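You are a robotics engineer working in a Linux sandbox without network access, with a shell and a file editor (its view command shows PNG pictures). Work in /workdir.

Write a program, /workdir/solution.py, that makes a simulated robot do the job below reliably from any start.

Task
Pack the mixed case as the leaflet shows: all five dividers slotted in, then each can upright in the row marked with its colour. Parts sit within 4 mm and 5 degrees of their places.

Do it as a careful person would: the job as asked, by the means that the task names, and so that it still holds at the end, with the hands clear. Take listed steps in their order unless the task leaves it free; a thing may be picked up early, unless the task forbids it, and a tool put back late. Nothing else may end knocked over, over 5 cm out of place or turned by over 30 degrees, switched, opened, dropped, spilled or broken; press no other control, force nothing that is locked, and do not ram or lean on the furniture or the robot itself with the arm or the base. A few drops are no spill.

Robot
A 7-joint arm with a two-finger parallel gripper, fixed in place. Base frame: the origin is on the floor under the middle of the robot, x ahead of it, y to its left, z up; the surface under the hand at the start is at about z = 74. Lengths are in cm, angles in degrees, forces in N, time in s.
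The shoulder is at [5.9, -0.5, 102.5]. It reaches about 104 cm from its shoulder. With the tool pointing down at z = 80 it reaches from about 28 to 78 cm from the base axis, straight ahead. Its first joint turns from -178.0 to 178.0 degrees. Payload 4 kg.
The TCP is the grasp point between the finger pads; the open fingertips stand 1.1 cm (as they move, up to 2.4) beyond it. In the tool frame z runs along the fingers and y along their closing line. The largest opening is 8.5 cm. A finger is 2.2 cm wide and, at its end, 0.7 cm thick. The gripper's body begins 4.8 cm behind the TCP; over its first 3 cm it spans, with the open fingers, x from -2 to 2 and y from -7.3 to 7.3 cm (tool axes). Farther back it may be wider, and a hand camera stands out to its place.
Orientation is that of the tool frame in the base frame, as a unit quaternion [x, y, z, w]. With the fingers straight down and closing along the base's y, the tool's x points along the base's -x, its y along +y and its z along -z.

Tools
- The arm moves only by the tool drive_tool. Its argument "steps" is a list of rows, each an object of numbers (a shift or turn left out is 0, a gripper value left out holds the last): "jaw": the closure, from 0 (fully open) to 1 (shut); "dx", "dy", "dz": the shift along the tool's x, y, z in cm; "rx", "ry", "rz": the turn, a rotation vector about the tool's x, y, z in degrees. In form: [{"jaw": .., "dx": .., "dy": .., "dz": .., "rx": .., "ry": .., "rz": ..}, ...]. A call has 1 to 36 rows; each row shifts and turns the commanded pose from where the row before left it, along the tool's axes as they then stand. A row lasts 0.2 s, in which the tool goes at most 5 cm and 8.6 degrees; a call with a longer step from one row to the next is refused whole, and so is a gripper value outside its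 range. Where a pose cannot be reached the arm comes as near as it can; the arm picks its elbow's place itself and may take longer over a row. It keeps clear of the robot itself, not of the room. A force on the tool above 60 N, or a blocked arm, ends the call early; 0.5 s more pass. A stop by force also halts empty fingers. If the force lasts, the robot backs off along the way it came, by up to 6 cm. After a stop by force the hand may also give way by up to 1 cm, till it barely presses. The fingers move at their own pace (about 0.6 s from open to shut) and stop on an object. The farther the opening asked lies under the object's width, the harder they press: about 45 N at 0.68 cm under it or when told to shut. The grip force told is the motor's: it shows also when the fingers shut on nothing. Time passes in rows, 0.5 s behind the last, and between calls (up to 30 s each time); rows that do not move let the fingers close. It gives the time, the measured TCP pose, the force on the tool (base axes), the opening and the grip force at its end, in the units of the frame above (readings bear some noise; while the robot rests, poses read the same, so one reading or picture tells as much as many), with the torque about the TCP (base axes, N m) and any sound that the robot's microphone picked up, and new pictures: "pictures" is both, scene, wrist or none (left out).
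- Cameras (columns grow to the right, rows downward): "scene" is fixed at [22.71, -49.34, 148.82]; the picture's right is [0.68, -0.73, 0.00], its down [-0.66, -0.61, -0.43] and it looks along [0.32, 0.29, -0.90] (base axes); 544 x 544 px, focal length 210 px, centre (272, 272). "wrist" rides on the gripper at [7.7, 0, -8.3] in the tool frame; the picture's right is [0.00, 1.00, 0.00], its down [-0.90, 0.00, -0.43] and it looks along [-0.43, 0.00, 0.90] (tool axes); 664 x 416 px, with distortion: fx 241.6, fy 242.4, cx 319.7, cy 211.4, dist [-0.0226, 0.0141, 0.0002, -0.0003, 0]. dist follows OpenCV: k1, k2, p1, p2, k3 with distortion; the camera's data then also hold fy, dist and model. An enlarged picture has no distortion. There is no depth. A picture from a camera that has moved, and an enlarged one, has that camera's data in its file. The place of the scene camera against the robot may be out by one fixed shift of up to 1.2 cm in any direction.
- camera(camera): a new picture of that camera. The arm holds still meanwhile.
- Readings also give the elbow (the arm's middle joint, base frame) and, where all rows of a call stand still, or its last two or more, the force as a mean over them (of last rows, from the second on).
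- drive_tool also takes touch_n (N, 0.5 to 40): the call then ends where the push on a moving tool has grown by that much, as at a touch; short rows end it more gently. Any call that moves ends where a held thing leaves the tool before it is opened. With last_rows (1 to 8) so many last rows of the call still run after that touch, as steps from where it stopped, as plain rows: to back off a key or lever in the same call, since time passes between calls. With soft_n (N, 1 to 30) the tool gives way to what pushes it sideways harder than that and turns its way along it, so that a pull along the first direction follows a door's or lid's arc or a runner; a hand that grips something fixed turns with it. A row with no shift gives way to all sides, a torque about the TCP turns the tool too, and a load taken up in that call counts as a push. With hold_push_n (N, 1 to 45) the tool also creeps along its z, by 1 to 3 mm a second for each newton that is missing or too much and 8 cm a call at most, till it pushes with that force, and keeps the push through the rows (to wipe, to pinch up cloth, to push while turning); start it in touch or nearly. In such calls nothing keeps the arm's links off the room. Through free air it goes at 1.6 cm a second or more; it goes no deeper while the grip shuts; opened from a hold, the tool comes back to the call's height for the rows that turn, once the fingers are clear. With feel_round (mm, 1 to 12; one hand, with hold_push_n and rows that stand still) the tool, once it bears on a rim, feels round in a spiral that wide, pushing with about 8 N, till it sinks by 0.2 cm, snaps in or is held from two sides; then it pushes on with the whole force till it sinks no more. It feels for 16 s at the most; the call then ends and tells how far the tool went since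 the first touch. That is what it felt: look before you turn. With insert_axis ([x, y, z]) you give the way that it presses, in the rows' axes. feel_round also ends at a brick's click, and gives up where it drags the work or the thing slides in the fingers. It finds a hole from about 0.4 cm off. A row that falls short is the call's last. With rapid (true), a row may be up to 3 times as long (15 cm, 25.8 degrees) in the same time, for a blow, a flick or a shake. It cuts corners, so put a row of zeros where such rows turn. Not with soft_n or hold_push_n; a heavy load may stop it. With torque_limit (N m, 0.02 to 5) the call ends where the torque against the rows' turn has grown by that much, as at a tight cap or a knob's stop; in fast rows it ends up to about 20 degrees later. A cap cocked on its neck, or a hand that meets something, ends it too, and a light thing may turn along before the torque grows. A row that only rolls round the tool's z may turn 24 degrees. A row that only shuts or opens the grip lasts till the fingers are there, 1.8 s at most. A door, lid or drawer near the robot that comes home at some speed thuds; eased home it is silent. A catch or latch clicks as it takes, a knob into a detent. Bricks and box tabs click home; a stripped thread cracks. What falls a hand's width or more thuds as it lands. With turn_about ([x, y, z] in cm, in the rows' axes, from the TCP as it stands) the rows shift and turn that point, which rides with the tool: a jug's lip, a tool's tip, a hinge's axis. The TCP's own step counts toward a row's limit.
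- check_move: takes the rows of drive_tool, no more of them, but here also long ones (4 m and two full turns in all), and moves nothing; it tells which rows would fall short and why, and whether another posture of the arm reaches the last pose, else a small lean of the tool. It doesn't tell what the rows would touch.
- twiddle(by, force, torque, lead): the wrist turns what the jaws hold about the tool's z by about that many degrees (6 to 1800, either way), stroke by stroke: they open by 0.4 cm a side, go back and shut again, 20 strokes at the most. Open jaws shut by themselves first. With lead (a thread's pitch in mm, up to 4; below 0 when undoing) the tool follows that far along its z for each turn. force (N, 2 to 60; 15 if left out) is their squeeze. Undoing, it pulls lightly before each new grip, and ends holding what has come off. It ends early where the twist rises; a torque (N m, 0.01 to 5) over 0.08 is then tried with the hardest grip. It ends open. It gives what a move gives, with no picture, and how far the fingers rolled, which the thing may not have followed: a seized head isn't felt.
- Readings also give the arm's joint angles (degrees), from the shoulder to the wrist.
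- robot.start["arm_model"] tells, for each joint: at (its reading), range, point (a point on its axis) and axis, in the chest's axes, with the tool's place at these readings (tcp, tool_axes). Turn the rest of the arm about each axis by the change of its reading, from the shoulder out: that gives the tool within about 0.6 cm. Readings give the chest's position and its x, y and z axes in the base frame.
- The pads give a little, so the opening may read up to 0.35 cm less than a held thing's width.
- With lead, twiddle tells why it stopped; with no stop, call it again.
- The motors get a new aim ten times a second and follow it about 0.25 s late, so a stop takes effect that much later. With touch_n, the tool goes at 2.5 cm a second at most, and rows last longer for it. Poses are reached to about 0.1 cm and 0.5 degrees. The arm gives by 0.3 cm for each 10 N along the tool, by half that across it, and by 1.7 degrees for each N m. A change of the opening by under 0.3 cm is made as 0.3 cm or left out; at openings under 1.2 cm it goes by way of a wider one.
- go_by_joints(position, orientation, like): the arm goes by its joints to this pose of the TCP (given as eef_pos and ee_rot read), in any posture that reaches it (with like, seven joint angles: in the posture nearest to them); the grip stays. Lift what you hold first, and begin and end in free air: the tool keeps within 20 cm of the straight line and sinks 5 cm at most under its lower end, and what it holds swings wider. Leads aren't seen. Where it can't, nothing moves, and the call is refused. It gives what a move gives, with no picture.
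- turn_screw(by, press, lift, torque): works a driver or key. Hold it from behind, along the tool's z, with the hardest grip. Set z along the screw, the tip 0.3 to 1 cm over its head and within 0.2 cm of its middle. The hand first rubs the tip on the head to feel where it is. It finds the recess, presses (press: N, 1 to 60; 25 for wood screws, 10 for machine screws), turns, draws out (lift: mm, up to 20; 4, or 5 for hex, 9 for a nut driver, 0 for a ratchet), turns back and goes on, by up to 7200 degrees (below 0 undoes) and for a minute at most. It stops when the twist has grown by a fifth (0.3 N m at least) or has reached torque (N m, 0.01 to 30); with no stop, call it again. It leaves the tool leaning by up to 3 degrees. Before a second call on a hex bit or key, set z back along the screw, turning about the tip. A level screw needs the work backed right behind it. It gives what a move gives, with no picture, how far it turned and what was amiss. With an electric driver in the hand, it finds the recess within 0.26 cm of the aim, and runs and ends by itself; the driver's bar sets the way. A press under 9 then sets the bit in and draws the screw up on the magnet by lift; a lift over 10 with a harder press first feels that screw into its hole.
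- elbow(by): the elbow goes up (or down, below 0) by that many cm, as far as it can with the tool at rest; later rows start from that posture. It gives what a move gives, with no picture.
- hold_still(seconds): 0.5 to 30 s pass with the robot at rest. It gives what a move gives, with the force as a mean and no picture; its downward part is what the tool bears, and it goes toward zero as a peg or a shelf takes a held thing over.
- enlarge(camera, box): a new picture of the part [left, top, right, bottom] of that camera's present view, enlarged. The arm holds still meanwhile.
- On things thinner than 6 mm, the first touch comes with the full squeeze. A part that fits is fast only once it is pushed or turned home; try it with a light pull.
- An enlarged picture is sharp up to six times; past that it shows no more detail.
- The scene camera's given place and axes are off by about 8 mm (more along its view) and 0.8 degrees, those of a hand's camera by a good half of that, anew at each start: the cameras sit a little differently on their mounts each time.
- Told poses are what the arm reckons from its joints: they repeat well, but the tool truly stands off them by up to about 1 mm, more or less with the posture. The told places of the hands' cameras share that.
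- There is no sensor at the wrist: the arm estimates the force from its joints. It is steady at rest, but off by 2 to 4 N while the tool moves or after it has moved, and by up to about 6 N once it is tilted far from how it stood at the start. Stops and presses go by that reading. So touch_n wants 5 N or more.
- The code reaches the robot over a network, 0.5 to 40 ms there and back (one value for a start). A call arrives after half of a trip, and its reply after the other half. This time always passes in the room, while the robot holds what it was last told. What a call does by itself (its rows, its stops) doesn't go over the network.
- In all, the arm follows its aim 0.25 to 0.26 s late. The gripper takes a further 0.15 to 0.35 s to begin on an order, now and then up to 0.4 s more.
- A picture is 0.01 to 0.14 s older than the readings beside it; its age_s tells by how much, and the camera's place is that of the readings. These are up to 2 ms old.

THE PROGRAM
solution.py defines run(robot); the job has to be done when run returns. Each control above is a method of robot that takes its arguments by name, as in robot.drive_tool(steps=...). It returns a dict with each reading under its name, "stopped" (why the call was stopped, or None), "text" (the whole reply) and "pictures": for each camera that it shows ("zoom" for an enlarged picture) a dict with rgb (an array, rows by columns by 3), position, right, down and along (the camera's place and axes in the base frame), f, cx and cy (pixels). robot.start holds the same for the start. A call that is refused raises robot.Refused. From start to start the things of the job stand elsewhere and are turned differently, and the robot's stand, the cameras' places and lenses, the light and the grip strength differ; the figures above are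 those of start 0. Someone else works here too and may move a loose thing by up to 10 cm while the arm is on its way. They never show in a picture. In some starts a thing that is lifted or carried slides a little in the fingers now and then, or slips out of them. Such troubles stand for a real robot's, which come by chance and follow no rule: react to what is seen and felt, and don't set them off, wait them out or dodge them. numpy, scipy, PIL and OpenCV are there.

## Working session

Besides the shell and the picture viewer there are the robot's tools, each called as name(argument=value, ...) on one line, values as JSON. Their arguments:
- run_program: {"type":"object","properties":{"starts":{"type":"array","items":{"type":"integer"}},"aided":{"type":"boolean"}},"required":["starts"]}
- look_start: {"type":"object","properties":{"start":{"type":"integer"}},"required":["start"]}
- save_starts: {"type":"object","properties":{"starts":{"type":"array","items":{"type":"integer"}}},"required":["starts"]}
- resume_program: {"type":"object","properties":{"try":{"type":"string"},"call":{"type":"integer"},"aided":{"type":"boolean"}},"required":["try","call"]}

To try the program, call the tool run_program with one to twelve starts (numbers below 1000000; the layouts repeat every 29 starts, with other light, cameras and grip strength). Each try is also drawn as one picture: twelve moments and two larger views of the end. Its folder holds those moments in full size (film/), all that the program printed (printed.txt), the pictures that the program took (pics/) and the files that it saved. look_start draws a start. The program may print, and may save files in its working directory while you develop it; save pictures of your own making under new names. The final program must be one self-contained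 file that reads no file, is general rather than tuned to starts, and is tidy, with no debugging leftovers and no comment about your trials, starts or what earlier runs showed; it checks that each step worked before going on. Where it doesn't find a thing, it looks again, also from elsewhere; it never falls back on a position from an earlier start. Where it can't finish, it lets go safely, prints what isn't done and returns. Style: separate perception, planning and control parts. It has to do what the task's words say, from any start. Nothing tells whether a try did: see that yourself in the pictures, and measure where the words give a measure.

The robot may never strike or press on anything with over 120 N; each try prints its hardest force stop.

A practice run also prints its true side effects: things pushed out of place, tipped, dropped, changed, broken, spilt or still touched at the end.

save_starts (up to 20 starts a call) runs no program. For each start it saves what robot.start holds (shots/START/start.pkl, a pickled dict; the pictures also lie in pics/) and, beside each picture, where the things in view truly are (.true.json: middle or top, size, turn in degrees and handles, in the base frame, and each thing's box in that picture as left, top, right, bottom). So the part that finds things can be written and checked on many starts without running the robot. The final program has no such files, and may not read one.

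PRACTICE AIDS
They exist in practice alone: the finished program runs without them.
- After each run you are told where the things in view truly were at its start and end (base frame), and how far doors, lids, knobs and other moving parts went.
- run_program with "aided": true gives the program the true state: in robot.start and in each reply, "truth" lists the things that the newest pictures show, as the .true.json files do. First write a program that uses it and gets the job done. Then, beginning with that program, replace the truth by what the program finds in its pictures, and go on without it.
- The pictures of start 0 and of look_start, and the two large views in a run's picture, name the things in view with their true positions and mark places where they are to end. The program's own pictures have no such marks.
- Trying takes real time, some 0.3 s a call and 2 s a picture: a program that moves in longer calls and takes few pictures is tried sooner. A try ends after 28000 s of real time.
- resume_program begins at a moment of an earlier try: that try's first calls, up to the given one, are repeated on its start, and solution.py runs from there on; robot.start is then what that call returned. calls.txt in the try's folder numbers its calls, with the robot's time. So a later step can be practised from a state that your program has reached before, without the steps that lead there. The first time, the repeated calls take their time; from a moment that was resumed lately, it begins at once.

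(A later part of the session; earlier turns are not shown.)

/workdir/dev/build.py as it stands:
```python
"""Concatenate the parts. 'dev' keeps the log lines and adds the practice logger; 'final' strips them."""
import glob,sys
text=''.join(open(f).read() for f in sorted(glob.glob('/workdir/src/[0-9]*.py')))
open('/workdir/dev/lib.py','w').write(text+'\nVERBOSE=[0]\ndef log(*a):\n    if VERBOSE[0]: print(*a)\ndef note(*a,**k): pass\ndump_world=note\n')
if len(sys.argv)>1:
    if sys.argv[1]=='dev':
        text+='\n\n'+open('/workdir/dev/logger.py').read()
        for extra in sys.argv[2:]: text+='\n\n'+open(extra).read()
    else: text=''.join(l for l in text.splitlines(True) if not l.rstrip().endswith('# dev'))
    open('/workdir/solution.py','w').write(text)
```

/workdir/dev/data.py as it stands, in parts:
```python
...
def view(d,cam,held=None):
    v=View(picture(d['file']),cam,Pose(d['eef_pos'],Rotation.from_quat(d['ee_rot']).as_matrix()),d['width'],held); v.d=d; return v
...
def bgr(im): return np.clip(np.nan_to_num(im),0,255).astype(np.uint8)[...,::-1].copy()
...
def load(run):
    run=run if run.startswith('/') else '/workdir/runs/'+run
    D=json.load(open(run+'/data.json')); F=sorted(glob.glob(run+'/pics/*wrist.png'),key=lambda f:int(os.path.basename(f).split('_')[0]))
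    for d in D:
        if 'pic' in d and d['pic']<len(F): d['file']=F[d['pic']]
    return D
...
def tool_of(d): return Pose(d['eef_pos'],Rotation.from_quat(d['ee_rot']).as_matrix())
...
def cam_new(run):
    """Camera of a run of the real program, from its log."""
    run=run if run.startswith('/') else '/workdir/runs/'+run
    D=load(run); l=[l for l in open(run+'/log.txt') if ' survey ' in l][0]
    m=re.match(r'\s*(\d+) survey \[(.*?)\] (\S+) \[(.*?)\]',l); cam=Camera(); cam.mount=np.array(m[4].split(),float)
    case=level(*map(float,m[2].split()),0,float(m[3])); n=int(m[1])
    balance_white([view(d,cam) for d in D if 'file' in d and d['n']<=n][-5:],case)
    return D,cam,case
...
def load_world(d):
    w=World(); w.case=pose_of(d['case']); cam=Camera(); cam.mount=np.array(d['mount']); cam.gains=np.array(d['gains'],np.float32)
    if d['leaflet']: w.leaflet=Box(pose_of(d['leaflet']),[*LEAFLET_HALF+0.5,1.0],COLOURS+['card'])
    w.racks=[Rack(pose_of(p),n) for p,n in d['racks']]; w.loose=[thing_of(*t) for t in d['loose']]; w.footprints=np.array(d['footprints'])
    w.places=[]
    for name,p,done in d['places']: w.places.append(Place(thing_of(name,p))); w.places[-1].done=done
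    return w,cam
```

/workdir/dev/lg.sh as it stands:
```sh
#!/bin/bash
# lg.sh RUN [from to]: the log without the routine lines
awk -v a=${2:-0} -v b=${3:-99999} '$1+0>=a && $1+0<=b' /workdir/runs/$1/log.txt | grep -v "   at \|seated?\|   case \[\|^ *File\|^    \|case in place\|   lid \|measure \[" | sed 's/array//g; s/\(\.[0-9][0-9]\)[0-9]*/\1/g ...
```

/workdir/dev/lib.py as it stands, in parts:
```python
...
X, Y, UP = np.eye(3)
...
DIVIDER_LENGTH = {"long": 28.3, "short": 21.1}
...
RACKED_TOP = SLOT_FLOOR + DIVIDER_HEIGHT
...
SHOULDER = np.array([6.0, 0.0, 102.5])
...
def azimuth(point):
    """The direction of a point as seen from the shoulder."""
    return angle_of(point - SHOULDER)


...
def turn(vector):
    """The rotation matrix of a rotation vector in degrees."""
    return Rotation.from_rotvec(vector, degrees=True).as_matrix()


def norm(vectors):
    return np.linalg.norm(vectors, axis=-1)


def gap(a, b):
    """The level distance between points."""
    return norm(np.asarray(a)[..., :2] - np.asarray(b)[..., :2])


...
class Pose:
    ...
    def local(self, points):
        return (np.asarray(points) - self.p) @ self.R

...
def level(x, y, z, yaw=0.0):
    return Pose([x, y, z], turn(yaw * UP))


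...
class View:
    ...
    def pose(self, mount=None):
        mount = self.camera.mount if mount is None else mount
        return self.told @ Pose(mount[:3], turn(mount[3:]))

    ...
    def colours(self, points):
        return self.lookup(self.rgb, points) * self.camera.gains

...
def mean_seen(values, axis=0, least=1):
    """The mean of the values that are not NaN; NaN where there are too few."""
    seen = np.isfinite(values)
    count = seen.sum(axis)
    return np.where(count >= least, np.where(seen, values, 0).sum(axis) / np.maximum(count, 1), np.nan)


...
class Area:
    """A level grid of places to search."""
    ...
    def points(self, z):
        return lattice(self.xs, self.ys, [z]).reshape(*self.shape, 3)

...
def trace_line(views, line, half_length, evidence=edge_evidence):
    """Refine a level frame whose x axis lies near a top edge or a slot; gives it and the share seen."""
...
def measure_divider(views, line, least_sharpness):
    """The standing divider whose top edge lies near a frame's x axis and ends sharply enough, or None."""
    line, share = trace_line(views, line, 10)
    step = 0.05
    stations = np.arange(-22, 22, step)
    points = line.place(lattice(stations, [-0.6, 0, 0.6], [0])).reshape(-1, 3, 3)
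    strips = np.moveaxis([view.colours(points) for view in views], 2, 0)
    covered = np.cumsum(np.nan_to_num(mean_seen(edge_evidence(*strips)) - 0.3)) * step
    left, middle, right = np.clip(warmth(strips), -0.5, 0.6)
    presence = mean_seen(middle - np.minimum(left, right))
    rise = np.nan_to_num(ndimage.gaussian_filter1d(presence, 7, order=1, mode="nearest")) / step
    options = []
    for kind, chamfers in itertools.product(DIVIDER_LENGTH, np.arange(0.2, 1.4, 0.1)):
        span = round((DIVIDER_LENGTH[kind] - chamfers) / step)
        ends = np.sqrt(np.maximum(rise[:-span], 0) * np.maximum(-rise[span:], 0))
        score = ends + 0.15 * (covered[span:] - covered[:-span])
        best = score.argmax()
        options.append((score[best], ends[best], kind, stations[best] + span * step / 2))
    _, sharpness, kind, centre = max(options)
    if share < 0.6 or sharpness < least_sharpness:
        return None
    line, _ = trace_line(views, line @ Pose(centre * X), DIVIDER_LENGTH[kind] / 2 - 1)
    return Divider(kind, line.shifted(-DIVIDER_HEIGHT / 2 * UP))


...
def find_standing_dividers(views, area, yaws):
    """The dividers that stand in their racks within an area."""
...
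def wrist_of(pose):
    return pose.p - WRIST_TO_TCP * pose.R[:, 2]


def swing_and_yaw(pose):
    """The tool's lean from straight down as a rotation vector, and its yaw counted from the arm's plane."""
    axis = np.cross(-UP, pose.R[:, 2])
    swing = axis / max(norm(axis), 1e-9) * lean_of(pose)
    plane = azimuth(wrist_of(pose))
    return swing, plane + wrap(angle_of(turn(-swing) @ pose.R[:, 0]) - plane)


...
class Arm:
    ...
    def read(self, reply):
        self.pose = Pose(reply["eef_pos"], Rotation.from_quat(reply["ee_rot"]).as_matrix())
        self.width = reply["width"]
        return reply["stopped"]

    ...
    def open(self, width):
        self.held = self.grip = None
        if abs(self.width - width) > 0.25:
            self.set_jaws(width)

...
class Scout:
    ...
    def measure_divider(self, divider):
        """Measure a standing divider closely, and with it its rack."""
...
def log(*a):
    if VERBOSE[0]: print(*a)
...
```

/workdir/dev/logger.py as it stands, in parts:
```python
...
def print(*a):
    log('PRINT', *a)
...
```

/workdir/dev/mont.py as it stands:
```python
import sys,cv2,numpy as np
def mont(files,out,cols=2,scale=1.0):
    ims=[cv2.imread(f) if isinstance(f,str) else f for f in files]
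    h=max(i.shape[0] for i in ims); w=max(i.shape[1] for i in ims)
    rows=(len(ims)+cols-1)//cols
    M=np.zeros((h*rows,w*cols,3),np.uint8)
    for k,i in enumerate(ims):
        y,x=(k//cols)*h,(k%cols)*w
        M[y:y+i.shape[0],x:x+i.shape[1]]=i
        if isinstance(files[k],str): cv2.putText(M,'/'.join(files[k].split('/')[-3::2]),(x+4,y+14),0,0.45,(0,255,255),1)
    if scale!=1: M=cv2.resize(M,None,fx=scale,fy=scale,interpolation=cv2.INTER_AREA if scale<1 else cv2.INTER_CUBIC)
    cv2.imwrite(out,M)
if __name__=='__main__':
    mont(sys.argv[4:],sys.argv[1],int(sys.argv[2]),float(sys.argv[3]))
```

```bash
cd /workdir && cat > dev/t18.py <<'EOF'
from data import *
D=json.load(open('/workdir/runs/'+sys.argv[1]+'/data.json'))
for d in D:
    if 'call' in d and d['call']!='camera' and int(sys.argv[2])<=d['n']<=int(sys.argv[3]):
        t=tool_of(d); sw,yaw=swing_and_yaw(t); az=azimuth(wrist_of(t)); s=turn(-az*UP)@sw
        print(d['n'],[b for b in d['by'] if b not in('drive','move','views_from')][0][:10],np.round(t.p),'q',np.array(d['joint angles']).round(),'az %d side %d out %d yaw %d span %d'%(az,s[0],-s[1],yaw-az,norm(wrist_of(t)-SHOULDER)))
EOF
python3 dev/t18.py 019_start14 170 188; python3 dev/t18.py 019_start8 130 186
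```

```text
170 carry [ 42. -44.  84.] q [-17.  67.  80.  78. 114. -86. -86.] az -50 side 0 out 0 yaw 52 span 57
171 carry [ 41. -10.  93.] q [  38.   57.  106.  113.  126.  -90. -107.] az -15 side 0 out 0 yaw 8 span 42
173 pack [ 41. -10.  93.] q [  38.   57.  106.  114.  126.  -90. -107.] az -15 side 0 out 0 yaw 8 span 41
174 feel [ 41. -10.  89.] q [  37.   60.  102.  116.  122.  -87. -105.] az -16 side 0 out 0 yaw 9 span 40
175 feel [ 41. -10.  87.] q [  36.   62.  100.  119.  118.  -84. -103.] az -15 side 0 out 0 yaw 8 span 39
176 feel [ 41. -10.  81.] q [ 34.  68.  93. 123. 110. -80. -99.] az -15 side 0 out 0 yaw 8 span 37
177 set_jaws [ 41. -10.  81.] q [ 34.  68.  93. 123. 110. -80. -99.] az -15 side 0 out 0 yaw 8 span 37
178 release [ 41. -10.  86.] q [  36.   63.   99.  120.  117.  -84. -102.] az -15 side 0 out 0 yaw 8 span 38
179 release [ 41. -10.  90.] q [  37.   60.  103.  117.  122.  -87. -105.] az -15 side 0 out 0 yaw 8 span 40
180 set_jaws [ 41. -10.  90.] q [  37.   60.  103.  117.  122.  -86. -105.] az -15 side 0 out 0 yaw 9 span 40
181 opposite_v [ 41. -18. 105.] q [ 17.  35.  84.  88. 144. -96. -50.] az -32 side 6 out -5 yaw 94 span 53
183 opposite_v [ 38. -16. 105.] q [  22.   67.  135.  102.  126. -117. -175.] az -21 side -5 out 3 yaw -73 span 47
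185 read_label [ 57. -18. 102.] q [   6.   59.   83.   46.  129. -116. -151.] az -16 side -5 out -13 yaw 0 span 68
187 pick [ 58.  -9. 100.] q [  21.   66.  102.   61.  116. -117. -175.] az -8 side -2 out -9 yaw -36 span 64
188 pick [ 58.  -9. 100.] q [  21.   65.  102.   61.  116. -117. -175.] az -8 side -2 out -9 yaw -36 span 63
130 opposite_v [49. 25. 96.] q [  22.   36.  -33.   80.   36.   80. -126.] az 40 side -17 out -5 yaw -106 span 56
132 opposite_v [53. 16. 96.] q [-28.  63. -92.  80.  48.  86.  60.] az 8 side 17 out -4 yaw 107 span 55
134 pick [51. 37. 96.] q [ 32.  62. -60.  38.  59. 112.  26.] az 46 side -13 out -13 yaw 41 span 69
135 pick [51. 36. 94.] q [ 28.  62. -61.  47.  58. 107.  22.] az 45 side -12 out -13 yaw 42 span 67
136 feel [51. 34. 88.] q [ 24.  64. -60.  57.  58.  99.  18.] az 44 side -13 out -12 yaw 44 span 64
137 set_jaws [51. 34. 88.] q [ 24.  64. -60.  57.  58.  99.  19.] az 44 side -13 out -12 yaw 44 span 64
138 carry [51. 34. 91.] q [ 24.  62. -60.  54.  57. 102.  20.] az 44 side -13 out -12 yaw 44 span 65
139 carry [ 50.  19. 108.] q [-47.  54. -93.  90.  20.  62.  53.] az -4 side 45 out -2 yaw 93 span 51
140 settle [ 51.  19. 108.] q [-47.  55. -93.  89.  20.  62.  54.] az -4 side 45 out -3 yaw 94 span 52
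141 settle [ 50.  19. 108.] q [-47.  54. -93.  90.  20.  62.  53.] az -4 side 45 out -3 yaw 93 span 51
142 feel [ 51.  19. 100.] q [-47.  59. -88.  97.  24.  53.  55.] az -4 side 44 out -2 yaw 94 span 48
143 set_down [ 50.  19. 101.] q [-47.  58. -88.  96.  23.  54.  55.] az -4 side 44 out -2 yaw 94 span 48
144 settle [ 51.  19. 101.] q [-46.  58. -88.  96.  23.  54.  55.] az -3 side 44 out -3 yaw 93 span 49
145 settle [ 51.  19. 101.] q [-47.  59. -88.  97.  23.  54.  56.] az -4 side 45 out -3 yaw 94 span 48
146 feel [ 51.  19. 100.] q [-47.  59. -88.  97.  23.  53.  56.] az -4 side 45 out -2 yaw 93 span 48
147 set_down [ 51.  19. 101.] q [-47.  59. -88.  97.  23.  54.  56.] az -4 side 45 out -2 yaw 93 span 48
148 settle [ 51.  18. 101.] q [-47.  59. -88.  96.  23.  55.  56.] az -4 side 45 out -3 yaw 94 span 49
149 settle [ 51.  18. 101.] q [-47.  58. -88.  96.  23.  54.  56.] az -4 side 44 out -2 yaw 93 span 48
150 feel [ 51.  18. 100.] q [-47.  59. -87.  97.  23.  53.  56.] az -4 side 44 out -2 yaw 93 span 48
151 set_down [ 50.  18. 101.] q [-47.  58. -88.  96.  23.  54.  56.] az -4 side 44 out -3 yaw 94 span 48
152 settle [ 51.  19. 101.] q [-46.  58. -88.  96.  22.  54.  55.] az -3 side 45 out -2 yaw 93 span 49
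153 settle [ 51.  19. 101.] q [-47.  58. -88.  97.  23.  53.  56.] az -4 side 45 out -2 yaw 94 span 48
154 feel [ 51.  19. 100.] q [-47.  59. -87.  97.  23.  52.  56.] az -4 side 45 out -2 yaw 93 span 48
155 set_down [ 50.  19. 101.] q [-47.  58. -88.  97.  22.  53.  56.] az -4 side 45 out -2 yaw 93 span 48
156 settle [ 51.  18. 101.] q [-47.  58. -88.  96.  22.  55.  56.] az -4 side 45 out -3 yaw 94 span 49
157 feel [ 51.  18. 100.] q [-47.  59. -87.  97.  23.  54.  56.] az -4 side 45 out -3 yaw 94 span 48
158 set_down [ 51.  18. 101.] q [-47.  58. -88.  96.  22.  55.  56.] az -4 side 45 out -3 yaw 94 span 49
159 settle [ 51.  19. 101.] q [-46.  58. -87.  96.  22.  54.  56.] az -3 side 45 out -2 yaw 93 span 48
160 feel [ 51.  19. 100.] q [-46.  58. -87.  97.  22.  53.  56.] az -3 side 45 out -2 yaw 93 span 48
161 set_down [ 51.  19. 101.] q [-46.  58. -87.  96.  22.  54.  56.] az -3 side 45 out -2 yaw 93 span 48
162 settle [ 50.  18. 101.] q [-48.  58. -88.  96.  22.  54.  57.] az -5 side 44 out -3 yaw 94 span 48
163 settle [ 51.  18. 101.] q [-48.  58. -88.  96.  22.  55.  57.] az -5 side 45 out -3 yaw 94 span 49
164 feel [ 51.  18. 100.] q [-47.  59. -87.  97.  22.  54.  57.] az -5 side 45 out -3 yaw 94 span 48
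165 set_down [ 51.  18. 101.] q [-48.  58. -88.  96.  22.  55.  57.] az -5 side 45 out -3 yaw 94 span 49
166 settle [ 51.  19. 101.] q [-47.  58. -87.  96.  22.  54.  56.] az -4 side 45 out -3 yaw 93 span 49
167 feel [ 51.  19. 100.] q [-47.  58. -87.  97.  22.  53.  57.] az -4 side 45 out -3 yaw 93 span 48
168 set_jaws [ 51.  19. 100.] q [-47.  58. -87.  97.  22.  53.  57.] az -4 side 45 out -3 yaw 93 span 48
169 release [ 51.  15. 104.] q [-51.  57. -90.  93.  20.  61.  59.] az -8 side 44 out -6 yaw 98 span 50
170 release [ 50.  12. 107.] q [-54.  56. -92.  89.  18.  67.  60.] az -12 side 44 out -9 yaw 101 span 52
171 set_jaws [ 50.  12. 107.] q [-54.  56. -92.  89.  18.  67.  60.] az -12 side 44 out -9 yaw 101 span 52
172 views_roun [ 46.  27. 104.] q [ 31.  37. -41.  74.  49.  99. -44.] az 52 side -30 out -12 yaw -24 span 58
174 views_roun [ 37.  21. 100.] q [  48.   11.  -30.  134.   73.   63. -155.] az 74 side -52 out 6 yaw -99 span 29
176 views_roun [ 46.   7. 101.] q [100. -51.  83. 118.  19.  41.  -0.] az -23 side 45 out 0 yaw 40 span 39
178 views_roun [ 54.  16. 106.] q [163. -46. 114.  59.  26. 100. -17.] az 11 side 12 out -9 yaw 9 span 64
180 opposite_v [50. 23. 98.] q [ 175.  -58.   90.   81.   64.  104. -125.] az 34 side -11 out -3 yaw -83 span 56
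182 opposite_v [53. 16. 96.] q [152. -75.  70.  83.  62. 100.  50.] az 8 side 17 out -5 yaw 106 span 56
184 set_jaws [53. 16. 96.] q [152. -75.  70.  83.  62. 100.  50.] az 8 side 17 out -4 yaw 106 span 56
185 pick [41. 17. 98.] q [176. -31.  96. 139.  86.  82. -60.] az 60 side -47 out 17 yaw 11 span 28
186 pick [41. 17. 98.] q [176. -31.  96. 139.  86.  82. -60.] az 60 side -46 out 17 yaw 11 span 28
```

```bash
cd /workdir && cat > dev/t19.py <<'EOF'
"""Outcomes of the forced drops."""
from data import *
N={'orange':'pale ale','blue':'lager','red':'red ale','black':'stout','long':'long div','short':'short div'}
for run in sorted(glob.glob('/workdir/runs/'+sys.argv[1]+'*')):
    D=json.load(open(run+'/data.json')); L=open(run+'/log.txt').read().splitlines()
    for l in L:
        m=re.match(r'\s*(\d+) DROP (\w+) (\w+) row (\d+) of (\d+) \[(.*)\]',l)
        if not m: continue
        n=int(m[1]); p=np.array(eval(m[6])); before={};after={}
        for d in D:
            if d.get('truth') and n-60<d['n']<n+28:
                for t in d['truth']:
                    if N[m[2]] in t['name']: (before if d['n']<=n else after)[tuple(np.round(t['centre']))]=t
        pk=[d for d in D if d.get('note')=='pick' and d['n']<=n][-1]; p0=np.array(pk['pose']['p'])
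        new=[t for k,t in after.items() if all(np.linalg.norm(np.array(k)-b)>1.5 for b in before) or gap(t['centre'],p0)<1.5]
        h=p[2]-(12.6 if m[3]=='can' else 6.44)-74
        print(run[18:],n,m[2],'row',m[4],m[5],'h%.0f d%.0f'%(h,gap(p,p0)),p[:2].round(),'->',[(np.round(t['centre']).astype(int).tolist(),t['tilt']) for t in new][-1:])
EOF
python3 dev/t19.py 019
```

```text
start1 221 blue row 7 19 h10 d19 [47. 13.] -> [([48, 17, 85], 0)]
start1 311 blue row 16 17 h13 d31 [54. -5.] -> [([54, -5, 82], 0)]
start1 379 red row 0 21 h8 d2 [ 45. -35.] -> [([46, -37, 82], 0)]
start1 429 red row 12 26 h13 d30 [ 34. -15.] -> [([-30, -43, 3], 90)]
start1 529 black row 7 28 h8 d20 [ 50. -35.] -> []
start1 579 black row 16 22 h22 d34 [41. -7.] -> []
start10 108 short row 0 10 h8 d3 [ 42. -23.] -> [([42, -26, 78], 0)]
start10 170 short row 9 17 h13 d24 [34. -7.] -> [([41, -10, 81], 0)]
start10 265 short row 2 10 h13 d5 [46. 16.] -> [([47, 16, 80], 42)]
start10 336 short row 3 10 h13 d5 [46. 13.] -> [([49, 21, 77], 90)]
start11 171 orange row 26 27 h13 d43 [44.  0.] -> [([44, 0, 82], 0)]
start11 222 blue row 5 20 h8 d7 [65. 23.] -> [([67, 27, 82], 0)]
start11 256 blue row 0 19 h8 d2 [66. 26.] -> [([67, 27, 82], 0)]
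start11 290 blue row 1 19 h8 d4 [65. 23.] -> [([66, 27, 82], 0)]
start11 340 blue row 3 16 h9 d10 [52. 21.] -> [([41, 20, 77], 90)]
start12 154 orange row 8 29 h20 d15 [60. 27.] -> [([61, 29, 82], 0)]
start12 188 orange row 6 32 h19 d13 [51. 40.] -> [([50, 42, 82], 0)]
start12 239 orange row 14 32 h16 d22 [43. 21.] -> [([-52, 158, 3], 90)]
start12 289 orange row 11 32 h21 d15 [42. 27.] -> [([62, 79, 77], 90)]
start12 340 blue row 6 18 h7 d18 [65. 10.] -> [([65, 12, 82], 0)]
start12 374 blue row 8 12 h13 d18 [55. -3.] -> [([68, 4, 77], 90)]
start12 542 blue row 12 28 h5 d33 [68. 13.] -> [([66, 19, 82], 0)]
start12 576 blue row 7 14 h13 d17 [60.  3.] -> [([63, 5, 82], 0)]
start12 610 blue row 3 10 h13 d4 [60.  2.] -> [([73, 18, 77], 90)]
start14 300 blue row 15 17 h21 d28 [ 33. -13.] -> [([30, -24, 85], 88)]
start2 182 orange row 8 15 h13 d20 [60.  6.] -> [([63, 10, 85], 0)]
start2 273 orange row 7 9 h13 d13 [54. -1.] -> [([49, -1, 85], 91)]
start2 365 orange row 14 19 h13 d32 [51.  4.] -> [([41, 6, 77], 90)]
start2 407 orange row 0 20 h5 d5 [42. 33.] -> []
start2 501 orange row 10 11 h13 d17 [45. -2.] -> [([45, -2, 82], 0)]
start2 594 red row 10 11 h13 d19 [ 53. -16.] -> [([53, -16, 82], 0)]
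start2 673 red row 10 18 h13 d23 [ 43. -26.] -> [([80, -40, 77], 90)]
start2 731 red row 16 18 h13 d37 [ 46. -16.] -> [([46, -16, 88], 24)]
start2 828 black row 0 18 h6 d4 [ 59. -48.] -> []
start6 132 short row 0 19 h8 d3 [ 49. -29.] -> [([50, -32, 78], 0)]
start8 36 long row 11 21 h13 d7 [51. 12.] -> [([48, 6, 80], 99)]
start9 36 long row 15 19 h13 d19 [53. -5.] -> [([56, -4, 79], 93)]
```

```bash
cd /workdir && cat dev/leaf.py | head -20; ls /tmp/*.png | head -20; ls start0/pics
```

```text
import sys; sys.path.insert(0,'/workdir/dev')
from ba import *
from mont import mont
ims=[]
for s in (16,14,11,1,5,8):
    x=pickle.load(open(f'/workdir/runs/008_start{s}/x.pkl','rb'))
    cs=[load(f) for f in sorted(glob.glob(f'/workdir/runs/008_start{s}/pics/*wrist.png'))]
    sift=cv2.SIFT_create(contrastThreshold=0.02,enable_precise_upscale=True); F=[]
    for c in cs:
        k,d=sift.detectAndCompute(cv2.cvtColor(c['rgb'],cv2.COLOR_RGB2GRAY),None); F.append((np.array([p.pt for p in k]),d))
    P=[]
    for i in range(len(cs)):
        for j in range(i):
            if np.linalg.norm(cs[i]['position']-cs[j]['position'])<10: continue
            for a,b in cv2.BFMatcher().knnMatch(F[i][1],F[j][1],2):
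                if a.distance<0.7*b.distance:
                    u,v=F[i][0][a.queryIdx],F[j][0][a.trainIdx]
                    p=tri(x,[(cs[i],u),(cs[j],v)])
                    if p[0]>62 and 76<p[2]<115 and np.linalg.norm(project(cs[i],x,p)-u)<0.6: P.append(p)
    P=np.array(P); best=None; rng=np.random.default_rng(0)
/tmp/m.png
/tmp/m1.png
/tmp/m2.png
000_scene.json
000_scene.png
000_wrist.json
000_wrist.png
```

```bash
cd /workdir && ls runs/00[2-7]*/pics/*zoom*.png 2>/dev/null | head
```

```text
runs/003_start0/pics/001_zoom.png
runs/003_start0/pics/002_zoom.png
runs/003_start0/pics/003_zoom.png
runs/004_start0/pics/015_zoom.png
runs/006_start0/pics/027_zoom.png
runs/006_start0/pics/030_zoom.png
runs/006_start0/pics/036_zoom.png
runs/006_start0/pics/037_zoom.png
runs/006_start0/pics/042_zoom.png
runs/006_start0/pics/045_zoom.png
```

View /workdir/runs/003_start0/pics/001_zoom.png

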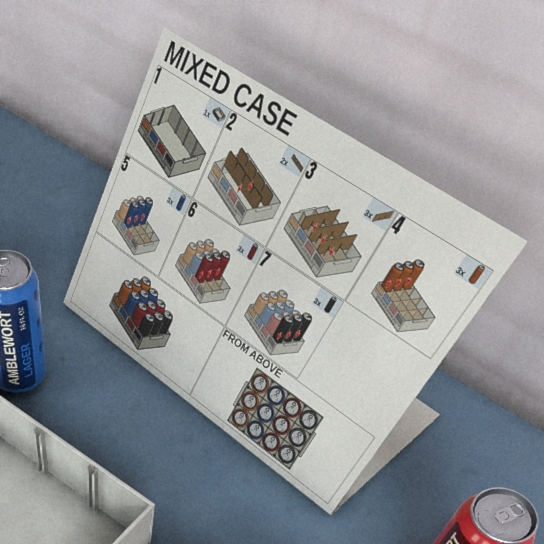

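```bash
cd /workdir && cat > dev/t20.py <<'EOF'
from data import *
for run in sorted(sum([glob.glob('/workdir/runs/'+a+'*') for a in sys.argv[1:]],[])):
    D=[d for d in json.load(open(run+'/data.json')) if 'call' in d and d['call']!='camera' and 'joint angles' in d]
    for a,b in zip(D,D[1:]):
        if a['joint angles'][5]>0>b['joint angles'][5] or abs(a['joint angles'][0])<120<abs(b['joint angles'][0]):
            for d in (a,b):
                t=tool_of(d); sw,yaw=swing_and_yaw(t); az=azimuth(wrist_of(t)); s=turn(-az*UP)@sw
                print(run[14:] if d is a else '           ',d['n'],[b for b in d['by'] if b not in('drive','move','views_from')][0][:10],np.round(t.p),'q',np.array(d['joint angles']).round(),'az %d side %d out %d yaw %d span %d'%(az,s[0],-s[1],yaw-az,norm(wrist_of(t)-SHOULDER)))
            break
EOF
python3 dev/t20.py 017 018 019; python3 dev/t18.py 019_start14 0 28
```

```text
019_start1 282 views_roun [ 24.  16. 102.] q [ 44.  -4. -54. 133.  43.  72.  34.] az 101 side -42 out -18 yaw 51 span 29
            284 views_roun [49.  2. 99.] q [121. -39. 130.  97. -18.  68.  38.] az -25 side 43 out -19 yaw 41 span 50
019_start10 209 views_roun [ 43. -16.  98.] q [ 93. -58.  90.  94.  29.  81. -20.] az -42 side 24 out -16 yaw 26 span 51
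            211 views_roun [48. -2. 99.] q [152. -45. 114.  82.  45. 102. -46.] az 7 side -15 out -17 yaw -16 span 56
019_start12 405 views_roun [62. 19. 96.] q [ 30.  45. -20.  76.  60.  80. -57.] az 40 side -44 out -2 yaw -30 span 57
            407 views_roun [51.  5. 95.] q [ 78.  26.  72. 140.   9. -13. -91.] az 24 side -29 out 38 yaw -86 span 28
019_start13 29 views_roun [43. -1. 93.] q [ 86. -73.  78. 139.  73.  35.   9.] az -41 side 48 out 4 yaw 97 span 28
            31 views_roun [55. -1. 96.] q [123. -60.  97.  84.  32.  76. -15.] az -17 side 27 out -8 yaw 23 span 55
019_start14 157 views_roun [ 36. -30.  93.] q [ -24.   18.   -4.  142.  115.   39. -169.] az -21 side -36 out 33 yaw -61 span 25
            159 views_roun [ 30. -45.  95.] q [ -78.   30.    9.   99.  129.  -61. -120.] az -84 side 38 out 3 yaw 28 span 48
019_start2 60 carry [56. 13. 84.] q [  19.   31.    1.  122.  108.    6. -120.] az 18 side -6 out 29 yaw -13 span 36
            61 carry [ 43. -13.  93.] q [-15.  33.  35.  97. 142. -83. -28.] az -37 side 24 out -17 yaw 126 span 49
019_start8 176 views_roun [ 46.   7. 101.] q [100. -51.  83. 118.  19.  41.  -0.] az -23 side 45 out 0 yaw 40 span 39
            178 views_roun [ 54.  16. 106.] q [163. -46. 114.  59.  26. 100. -17.] az 11 side 12 out -9 yaw 9 span 64
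019_start9 107 views_roun [ 49. -14.  95.] q [ 93. -82.  69. 110.  60.  70. -35.] az -43 side 39 out 0 yaw 34 span 43
            109 views_roun [62. -6. 98.] q [151. -66.  97.  43.  58. 114. -24.] az -8 side 3 out -14 yaw 2 span 68
0 run [ 17. -43. 103.] q [ -76.   19.    0.   86.    0.   75. -104.] az -76 side 0 out 0 yaw -103 span 54
1 sweep [ 17. -43. 112.] q [ -75.   17.    2.   72.   -0.   91. -103.] az -75 side 0 out 0 yaw -104 span 59
2 jump [ 15. -49. 120.] q [-91.  31. -12.  38.  -4. 112.  89.] az -86 side 9 out -1 yaw 95 span 69
3 sweep [ 15. -49. 120.] q [-91.  30. -12.  38.  -5. 112.  90.] az -86 side 10 out 0 yaw 96 span 69
5 sweep [ 33. -42. 120.] q [-69.  32. -16.  37.  -1. 113.  87.] az -62 side 9 out -1 yaw 95 span 69
7 sweep [ 47. -28. 120.] q [-48.  31. -22.  39.   1. 111.  86.] az -40 side 9 out 0 yaw 96 span 69
9 sweep [ 55.  -9. 120.] q [-27.  32. -27.  38.   4. 112.  85.] az -17 side 10 out -1 yaw 96 span 69
11 sweep [ 55.  10. 120.] q [ -6.  32. -31.  38.   7. 112.  84.] az 5 side 9 out -1 yaw 96 span 69
13 sweep [ 47.  29. 120.] q [ 17.  33. -35.  37.  10. 112.  82.] az 28 side 9 out -1 yaw 96 span 69
15 sweep [ 33.  42. 120.] q [ 38.  34. -39.  38.  12. 112.  81.] az 51 side 9 out 0 yaw 95 span 69
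17 view_case [ 40. -19. 106.] q [-42.  16.  -8.  85.  -6.  85. 129.] az -35 side 7 out -6 yaw 130 span 54
19 view_case [ 37. -18. 108.] q [-30.   6.  -1.  94.   0.  79.  54.] az -29 side 0 out 0 yaw 53 span 50
21 view_case [ 36. -14. 105.] q [-34. -13.  -6. 122.  -3.  46.   3.] az -25 side 0 out 24 yaw 0 span 36
23 view_case [ 39. -14. 108.] q [-33.   7. -13.  93.   2.  80. -66.] az -22 side 0 out 0 yaw -64 span 51
25 view_case [ 43. -14. 106.] q [ -14.   22.   -6.   81.   16.   92. -139.] az -10 side -14 out -14 yaw -135 span 56
27 opposite_v [45. 10. 99.] q [   9.   22.  -25.   97.   26.   74. -126.] az 27 side -17 out -6 yaw -110 span 49
```

```bash
cd /workdir && W=150 dev/lg.sh 019_start14 60 160 | head -30; cat > dev/t21.py <<'EOF'
from data import *
import lib
run=sys.argv[1]; D=load(run); s=[d for d in D if d.get('note')=='survey'][0]; w,cam=load_world(s)
V=[view(d,cam) for d in D if 'file' in d and 0<d['n']<=26]
T={tuple(t['centre']):t for v in V for t in v.d['truth'] if 'div' in t['name']}
md=lib.measure_divider
def spy(views,line,least):
    r=md(views,line,least); l2,share=trace_line(views,line,10)
    print(' cand',line.p[:2],round(line.yaw),'->',l2.p[:2],round(l2.yaw,1),'share',round(share,2),r and (r.kind,r.middle)); return r
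lib.measure_divider=spy
find_standing_dividers(V,Area((20,-60),(80,55),0.2),np.arange(0,180,2)); print(list(T))
A=Area((30,-45),(75,25),0.1); P=A.points(RACKED_TOP); M=mean_seen(np.array([v.colours(P) for v in V])); cv2.imwrite('/tmp/m.png',bgr(M*1.2))
EOF
rm -f /tmp/m.png; python3 dev/t21.py 019_start13 | head -30
```

```text
 66 SEAT -0.0
 74 FILL short divider [0. 0.]
 78 pick short divider [ 41.8 -36.94 78.3 ] grip [0. 0. 2.94] 0.3 2.0 False 0.0 tool (([ 0., -0., 0.]), 1.75) -> [ 39.85 -16.91 77.9 ] [0. 0. 1.] (([ 
 83 grip 0.29
 90 SEAT -0.03
 98 FILL short divider [-7.2 0. ]
102 pick short divider [ 41.91 -40.39 78.3 ] grip [0. 0. 2.94] 0.3 2.0 False 0.0 tool (([ 0., -0., 0.]), 1.75) -> [ 38.93 -24.09 77.9 ] [0. 0. 1.] (([
107 grip 0.29
114 SEAT -0.01
122 FILL short divider [7.2 0. ]
126 PRINT Looking again: the short divider is not where it was seen.
152 search short divider [(np.float64(0.37), ([ 41.9 , -43.85, 78.18])), (np.float64(0.24), ([ 41.89, -43.21, 76.99])), (np.float64(0.11), ([ 39.9 , -
160 examine short divider 0.49 [ 41.92 -43.75 78.3 ] yaw 2 tilt 0 4
160 survey [ 39.73 -17.01] 83.04 [ 0.19 -0.23 0.3 0.26 -0.32 0.02] [ 75.41 -20.52 86.86] [1, 1, 1, 1, 0] strays [] missing []
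160 FILL short divider [7.2 0. ]
 cand [ 52.6 -35.8] 178 -> [ 52.6  -35.86] 177.8 share 0.99 ('short', array([ 52.35, -35.85,  78.3 ]))
 cand [ 52.  -39.2] 178 -> [ 52.   -39.24] 177.8 share 0.99 ('short', array([ 51.75, -39.23,  78.3 ]))
 cand [ 52.4 -32.4] 178 -> [ 52.4  -32.42] 177.9 share 1.0 ('short', array([ 52.5 , -32.42,  78.3 ]))
 cand [56.8 11.4] 174 -> [56.79 11.35] 174.8 share 0.88 ('long', array([53.66, 11.64, 78.3 ]))
 cand [57.4  7.8] 174 -> [57.45  8.29] 173.7 share 0.64 ('short', array([56.81,  8.36, 78.3 ]))
 cand [ 55.8 -44. ] 92 -> [ 55.73 -44.  ] 92.6 share 0.2 None
[(53.5, 11.7, 78.3), (53.2, 8.4, 78.3), (52.4, -32.5, 78.3), (52.3, -35.9, 78.3), (52.1, -39.3, 78.3)]
```

View /tmp/m.png

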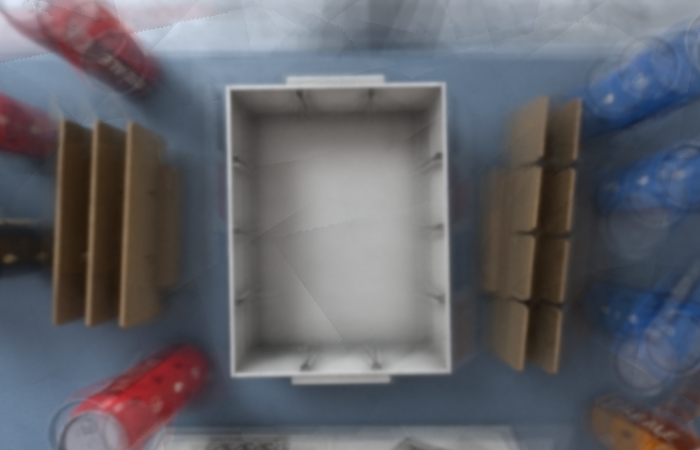

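```bash
cd /workdir && cat > dev/t22.py <<'EOF'
"""Margins of the close measurement of standing dividers."""
from data import *
import lib,inspect
src=inspect.getsource(lib.measure_divider).replace("    if share < 0.6 or","    STAT.append((share,sharpness,kind,sorted({k:max(o[0] for o in options if o[2]==k) for k in DIVIDER_LENGTH}.values())))\n    if share < 0.6 or")
lib.STAT=[]; exec(src,lib.__dict__)
ims=[]
for run in sorted(glob.glob('/workdir/runs/01[789]*')):
    D=load(run); S=[d for d in D if d.get('note')=='survey'][0]
    cam=load_world(S)[1] if 'mount' in S else cam_new(run)[1]
    P=[d for d in D if 'file' in d and 'measure_divider' in d['by']]; out=[]
    for a,b in list(zip(P[::2],P[1::2]))[:7]:
        V=[view(a,cam),view(b,cam)]; mid=(V[0].pose().p+V[1].pose().p)/2
        T=[t for t in a['truth']+b['truth'] if 'div' in t['name'] and t['tilt']<3 and t['centre'][2]>78.1]
        if not T: continue
        t=min(T,key=lambda t:gap(t['centre'],mid)); line=level(*t['centre'][:2],RACKED_TOP,t['turn'])
        r=lib.measure_divider(V,line@level(0.5,0.2,0,0.5),0); s=lib.STAT[-1]
        e=line.local(r.middle) if r else [9,9]
        out.append('%s%s sh%.2f e%.2f m%.2f (%.2f %.2f)'%(t['name'][0],s[2][0],s[0],s[1],s[3][1]-s[3][0],e[0],e[1]))
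        if s[1]<0.3 or s[0]<0.7: ims+=[bgr(v.unmasked) for v in V]
    print(run[14:],*out,sep=' | ')
mont(ims[:4],'/tmp/m.png',2)
EOF
rm -f /tmp/m.png; python3 dev/t22.py
```

```text
Traceback (most recent call last):
  File "/workdir/dev/t22.py", line 15, in <module>
    t=min(T,key=lambda t:gap(t['centre'],mid)); line=level(*t['centre'][:2],RACKED_TOP,t['turn'])
                                                                                       ~^^^^^^^^
KeyError: 'turn'
```

```bash
cd /workdir && python3 - <<'EOF'
import json
D=json.load(open('/workdir/runs/019_start14/data.json')); print([d for d in D if d.get('truth')][5]['truth'][1])
EOF
```

```text
{'name': 'long divider', 'centre': [45.4, 8.1, 78.3], 'size': [28.3, 0.3, 7.0], 'yaw': -3.0, 'tilt': 0, 'foot_top_z': [74.8, 81.8]}
```

```bash
cd /workdir && sed -i "s/t\['turn'\]/t['yaw']/" dev/t22.py && python3 dev/t22.py
```

```text
017_start1 | ll sh0.96 e0.58 m1.20 (-0.05 0.08) | ll sh0.96 e0.57 m1.18 (0.00 0.05) | ss sh0.99 e0.54 m0.78 (0.00 0.13) | ss sh0.99 e0.54 m0.77 (0.00 0.10) | ss sh0.99 e0.54 m0.78 (0.00 0.10)
018_start4 | ll sh0.99 e0.59 m1.20 (0.10 -0.15) | ll sh0.99 e0.62 m1.09 (0.15 -0.06) | ss sh0.99 e0.53 m0.74 (0.05 -0.08) | ss sh0.99 e0.54 m0.70 (0.05 -0.03) | ss sh0.99 e0.52 m0.46 (0.10 -0.08)
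018_start5 | ll sh1.00 e0.55 m1.11 (-0.10 0.12) | ll sh0.99 e0.54 m1.17 (-0.05 0.09) | ss sh0.99 e0.52 m0.60 (-0.05 0.05) | ss sh0.99 e0.47 m0.38 (0.05 0.04) | ss sh0.99 e0.52 m0.69 (-0.10 -0.02)
019_start1 | ll sh0.98 e0.56 m1.17 (-0.05 0.09) | ll sh0.96 e0.55 m1.14 (-0.05 0.13) | ss sh0.99 e0.53 m0.77 (0.05 0.17) | ss sh0.99 e0.55 m0.77 (0.05 0.14) | ss sh0.98 e0.53 m0.79 (-0.05 0.12)
019_start10 | ll sh1.00 e0.41 m1.02 (0.10 0.03) | ll sh1.00 e0.59 m1.19 (0.00 0.06) | ss sh0.99 e0.53 m0.55 (0.05 0.05) | ss sh0.99 e0.48 m0.56 (0.00 0.09) | ss sh0.99 e0.50 m0.39 (0.05 0.00) | ss sh0.99 e0.55 m0.74 (0.10 0.01) | ss sh0.99 e0.60 m0.82 (0.10 0.04)
019_start11 | ll sh1.00 e0.59 m1.15 (0.10 -0.01) | ll sh0.98 e0.57 m1.14 (0.00 0.15) | ss sh0.99 e0.55 m0.72 (0.15 0.05) | ss sh0.99 e0.53 m0.56 (0.00 0.06) | ss sh0.99 e0.56 m0.77 (0.05 -0.01)
019_start12 | ll sh1.00 e0.53 m1.05 (0.05 0.03) | ll sh0.95 e0.54 m1.01 (0.10 0.06) | ss sh0.99 e0.52 m0.70 (0.10 0.05) | ss sh0.99 e0.54 m0.72 (0.05 0.10) | ss sh0.99 e0.53 m0.72 (0.10 0.02)
019_start13 | ll sh0.99 e0.48 m0.99 (0.00 0.14) | ll sh0.99 e0.49 m1.00 (0.05 0.11)
019_start14 | ll sh0.96 e0.54 m1.07 (0.15 0.08) | ll sh0.96 e0.55 m1.10 (0.15 0.10) | ss sh1.00 e0.56 m0.79 (0.20 0.05) | ss sh1.00 e0.52 m0.30 (0.20 0.01) | sl sh1.00 e0.50 m0.08 (3.50 0.02) | ss sh1.00 e0.55 m0.08 (0.10 0.07)
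019_start2 | ll sh0.98 e0.59 m1.17 (-0.20 0.10) | ll sh0.98 e0.60 m1.18 (-0.15 -0.00) | ss sh0.98 e0.57 m0.78 (-0.15 0.08) | ss sh0.99 e0.34 m0.33 (0.20 0.12) | ss sh0.98 e0.34 m0.34 (0.10 0.11)
019_start6 | ll sh1.00 e0.60 m1.09 (-0.10 -0.10) | ll sh0.98 e0.61 m1.16 (-0.05 -0.09) | ss sh0.99 e0.57 m0.82 (0.00 -0.11) | ss sh0.99 e0.56 m0.81 (0.00 -0.05) | ss sh0.99 e0.56 m0.44 (-0.05 -0.11) | ss sh0.99 e0.55 m0.51 (-0.05 -0.15)
019_start8 | ll sh1.00 e0.56 m1.05 (0.10 0.01) | ll sh1.00 e0.54 m1.10 (0.10 0.07)
019_start9 | ll sh1.00 e0.50 m1.13 (0.05 0.10) | ll sh0.96 e0.50 m1.01 (0.05 0.11) | ll sh0.96 e0.50 m1.02 (0.05 0.10)Traceback (most recent call last):
  File "/workdir/dev/t22.py", line 21, in <module>
    mont(ims[:4],'/tmp/m.png',2)
    ~~~~^^^^^^^^^^^^^^^^^^^^^^^^
  File "/workdir/dev/mont.py", line 4, in mont
    h=max(i.shape[0] for i in ims); w=max(i.shape[1] for i in ims)
ValueError: max() iterable argument is empty
```

```bash
cd /workdir && cat > /tmp/v.py <<'EOF'
import sys; sys.path.insert(0,'/workdir/dev')
from data import *
D=load('019_start14'); P=[d for d in D if 'file' in d and 122<d['n']<=126]
mont([cv2.imread(d['file']) for d in P],'/tmp/m.png',2)
EOF
rm -f /tmp/m.png; python3 /tmp/v.py
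```

```text
(no output)
```

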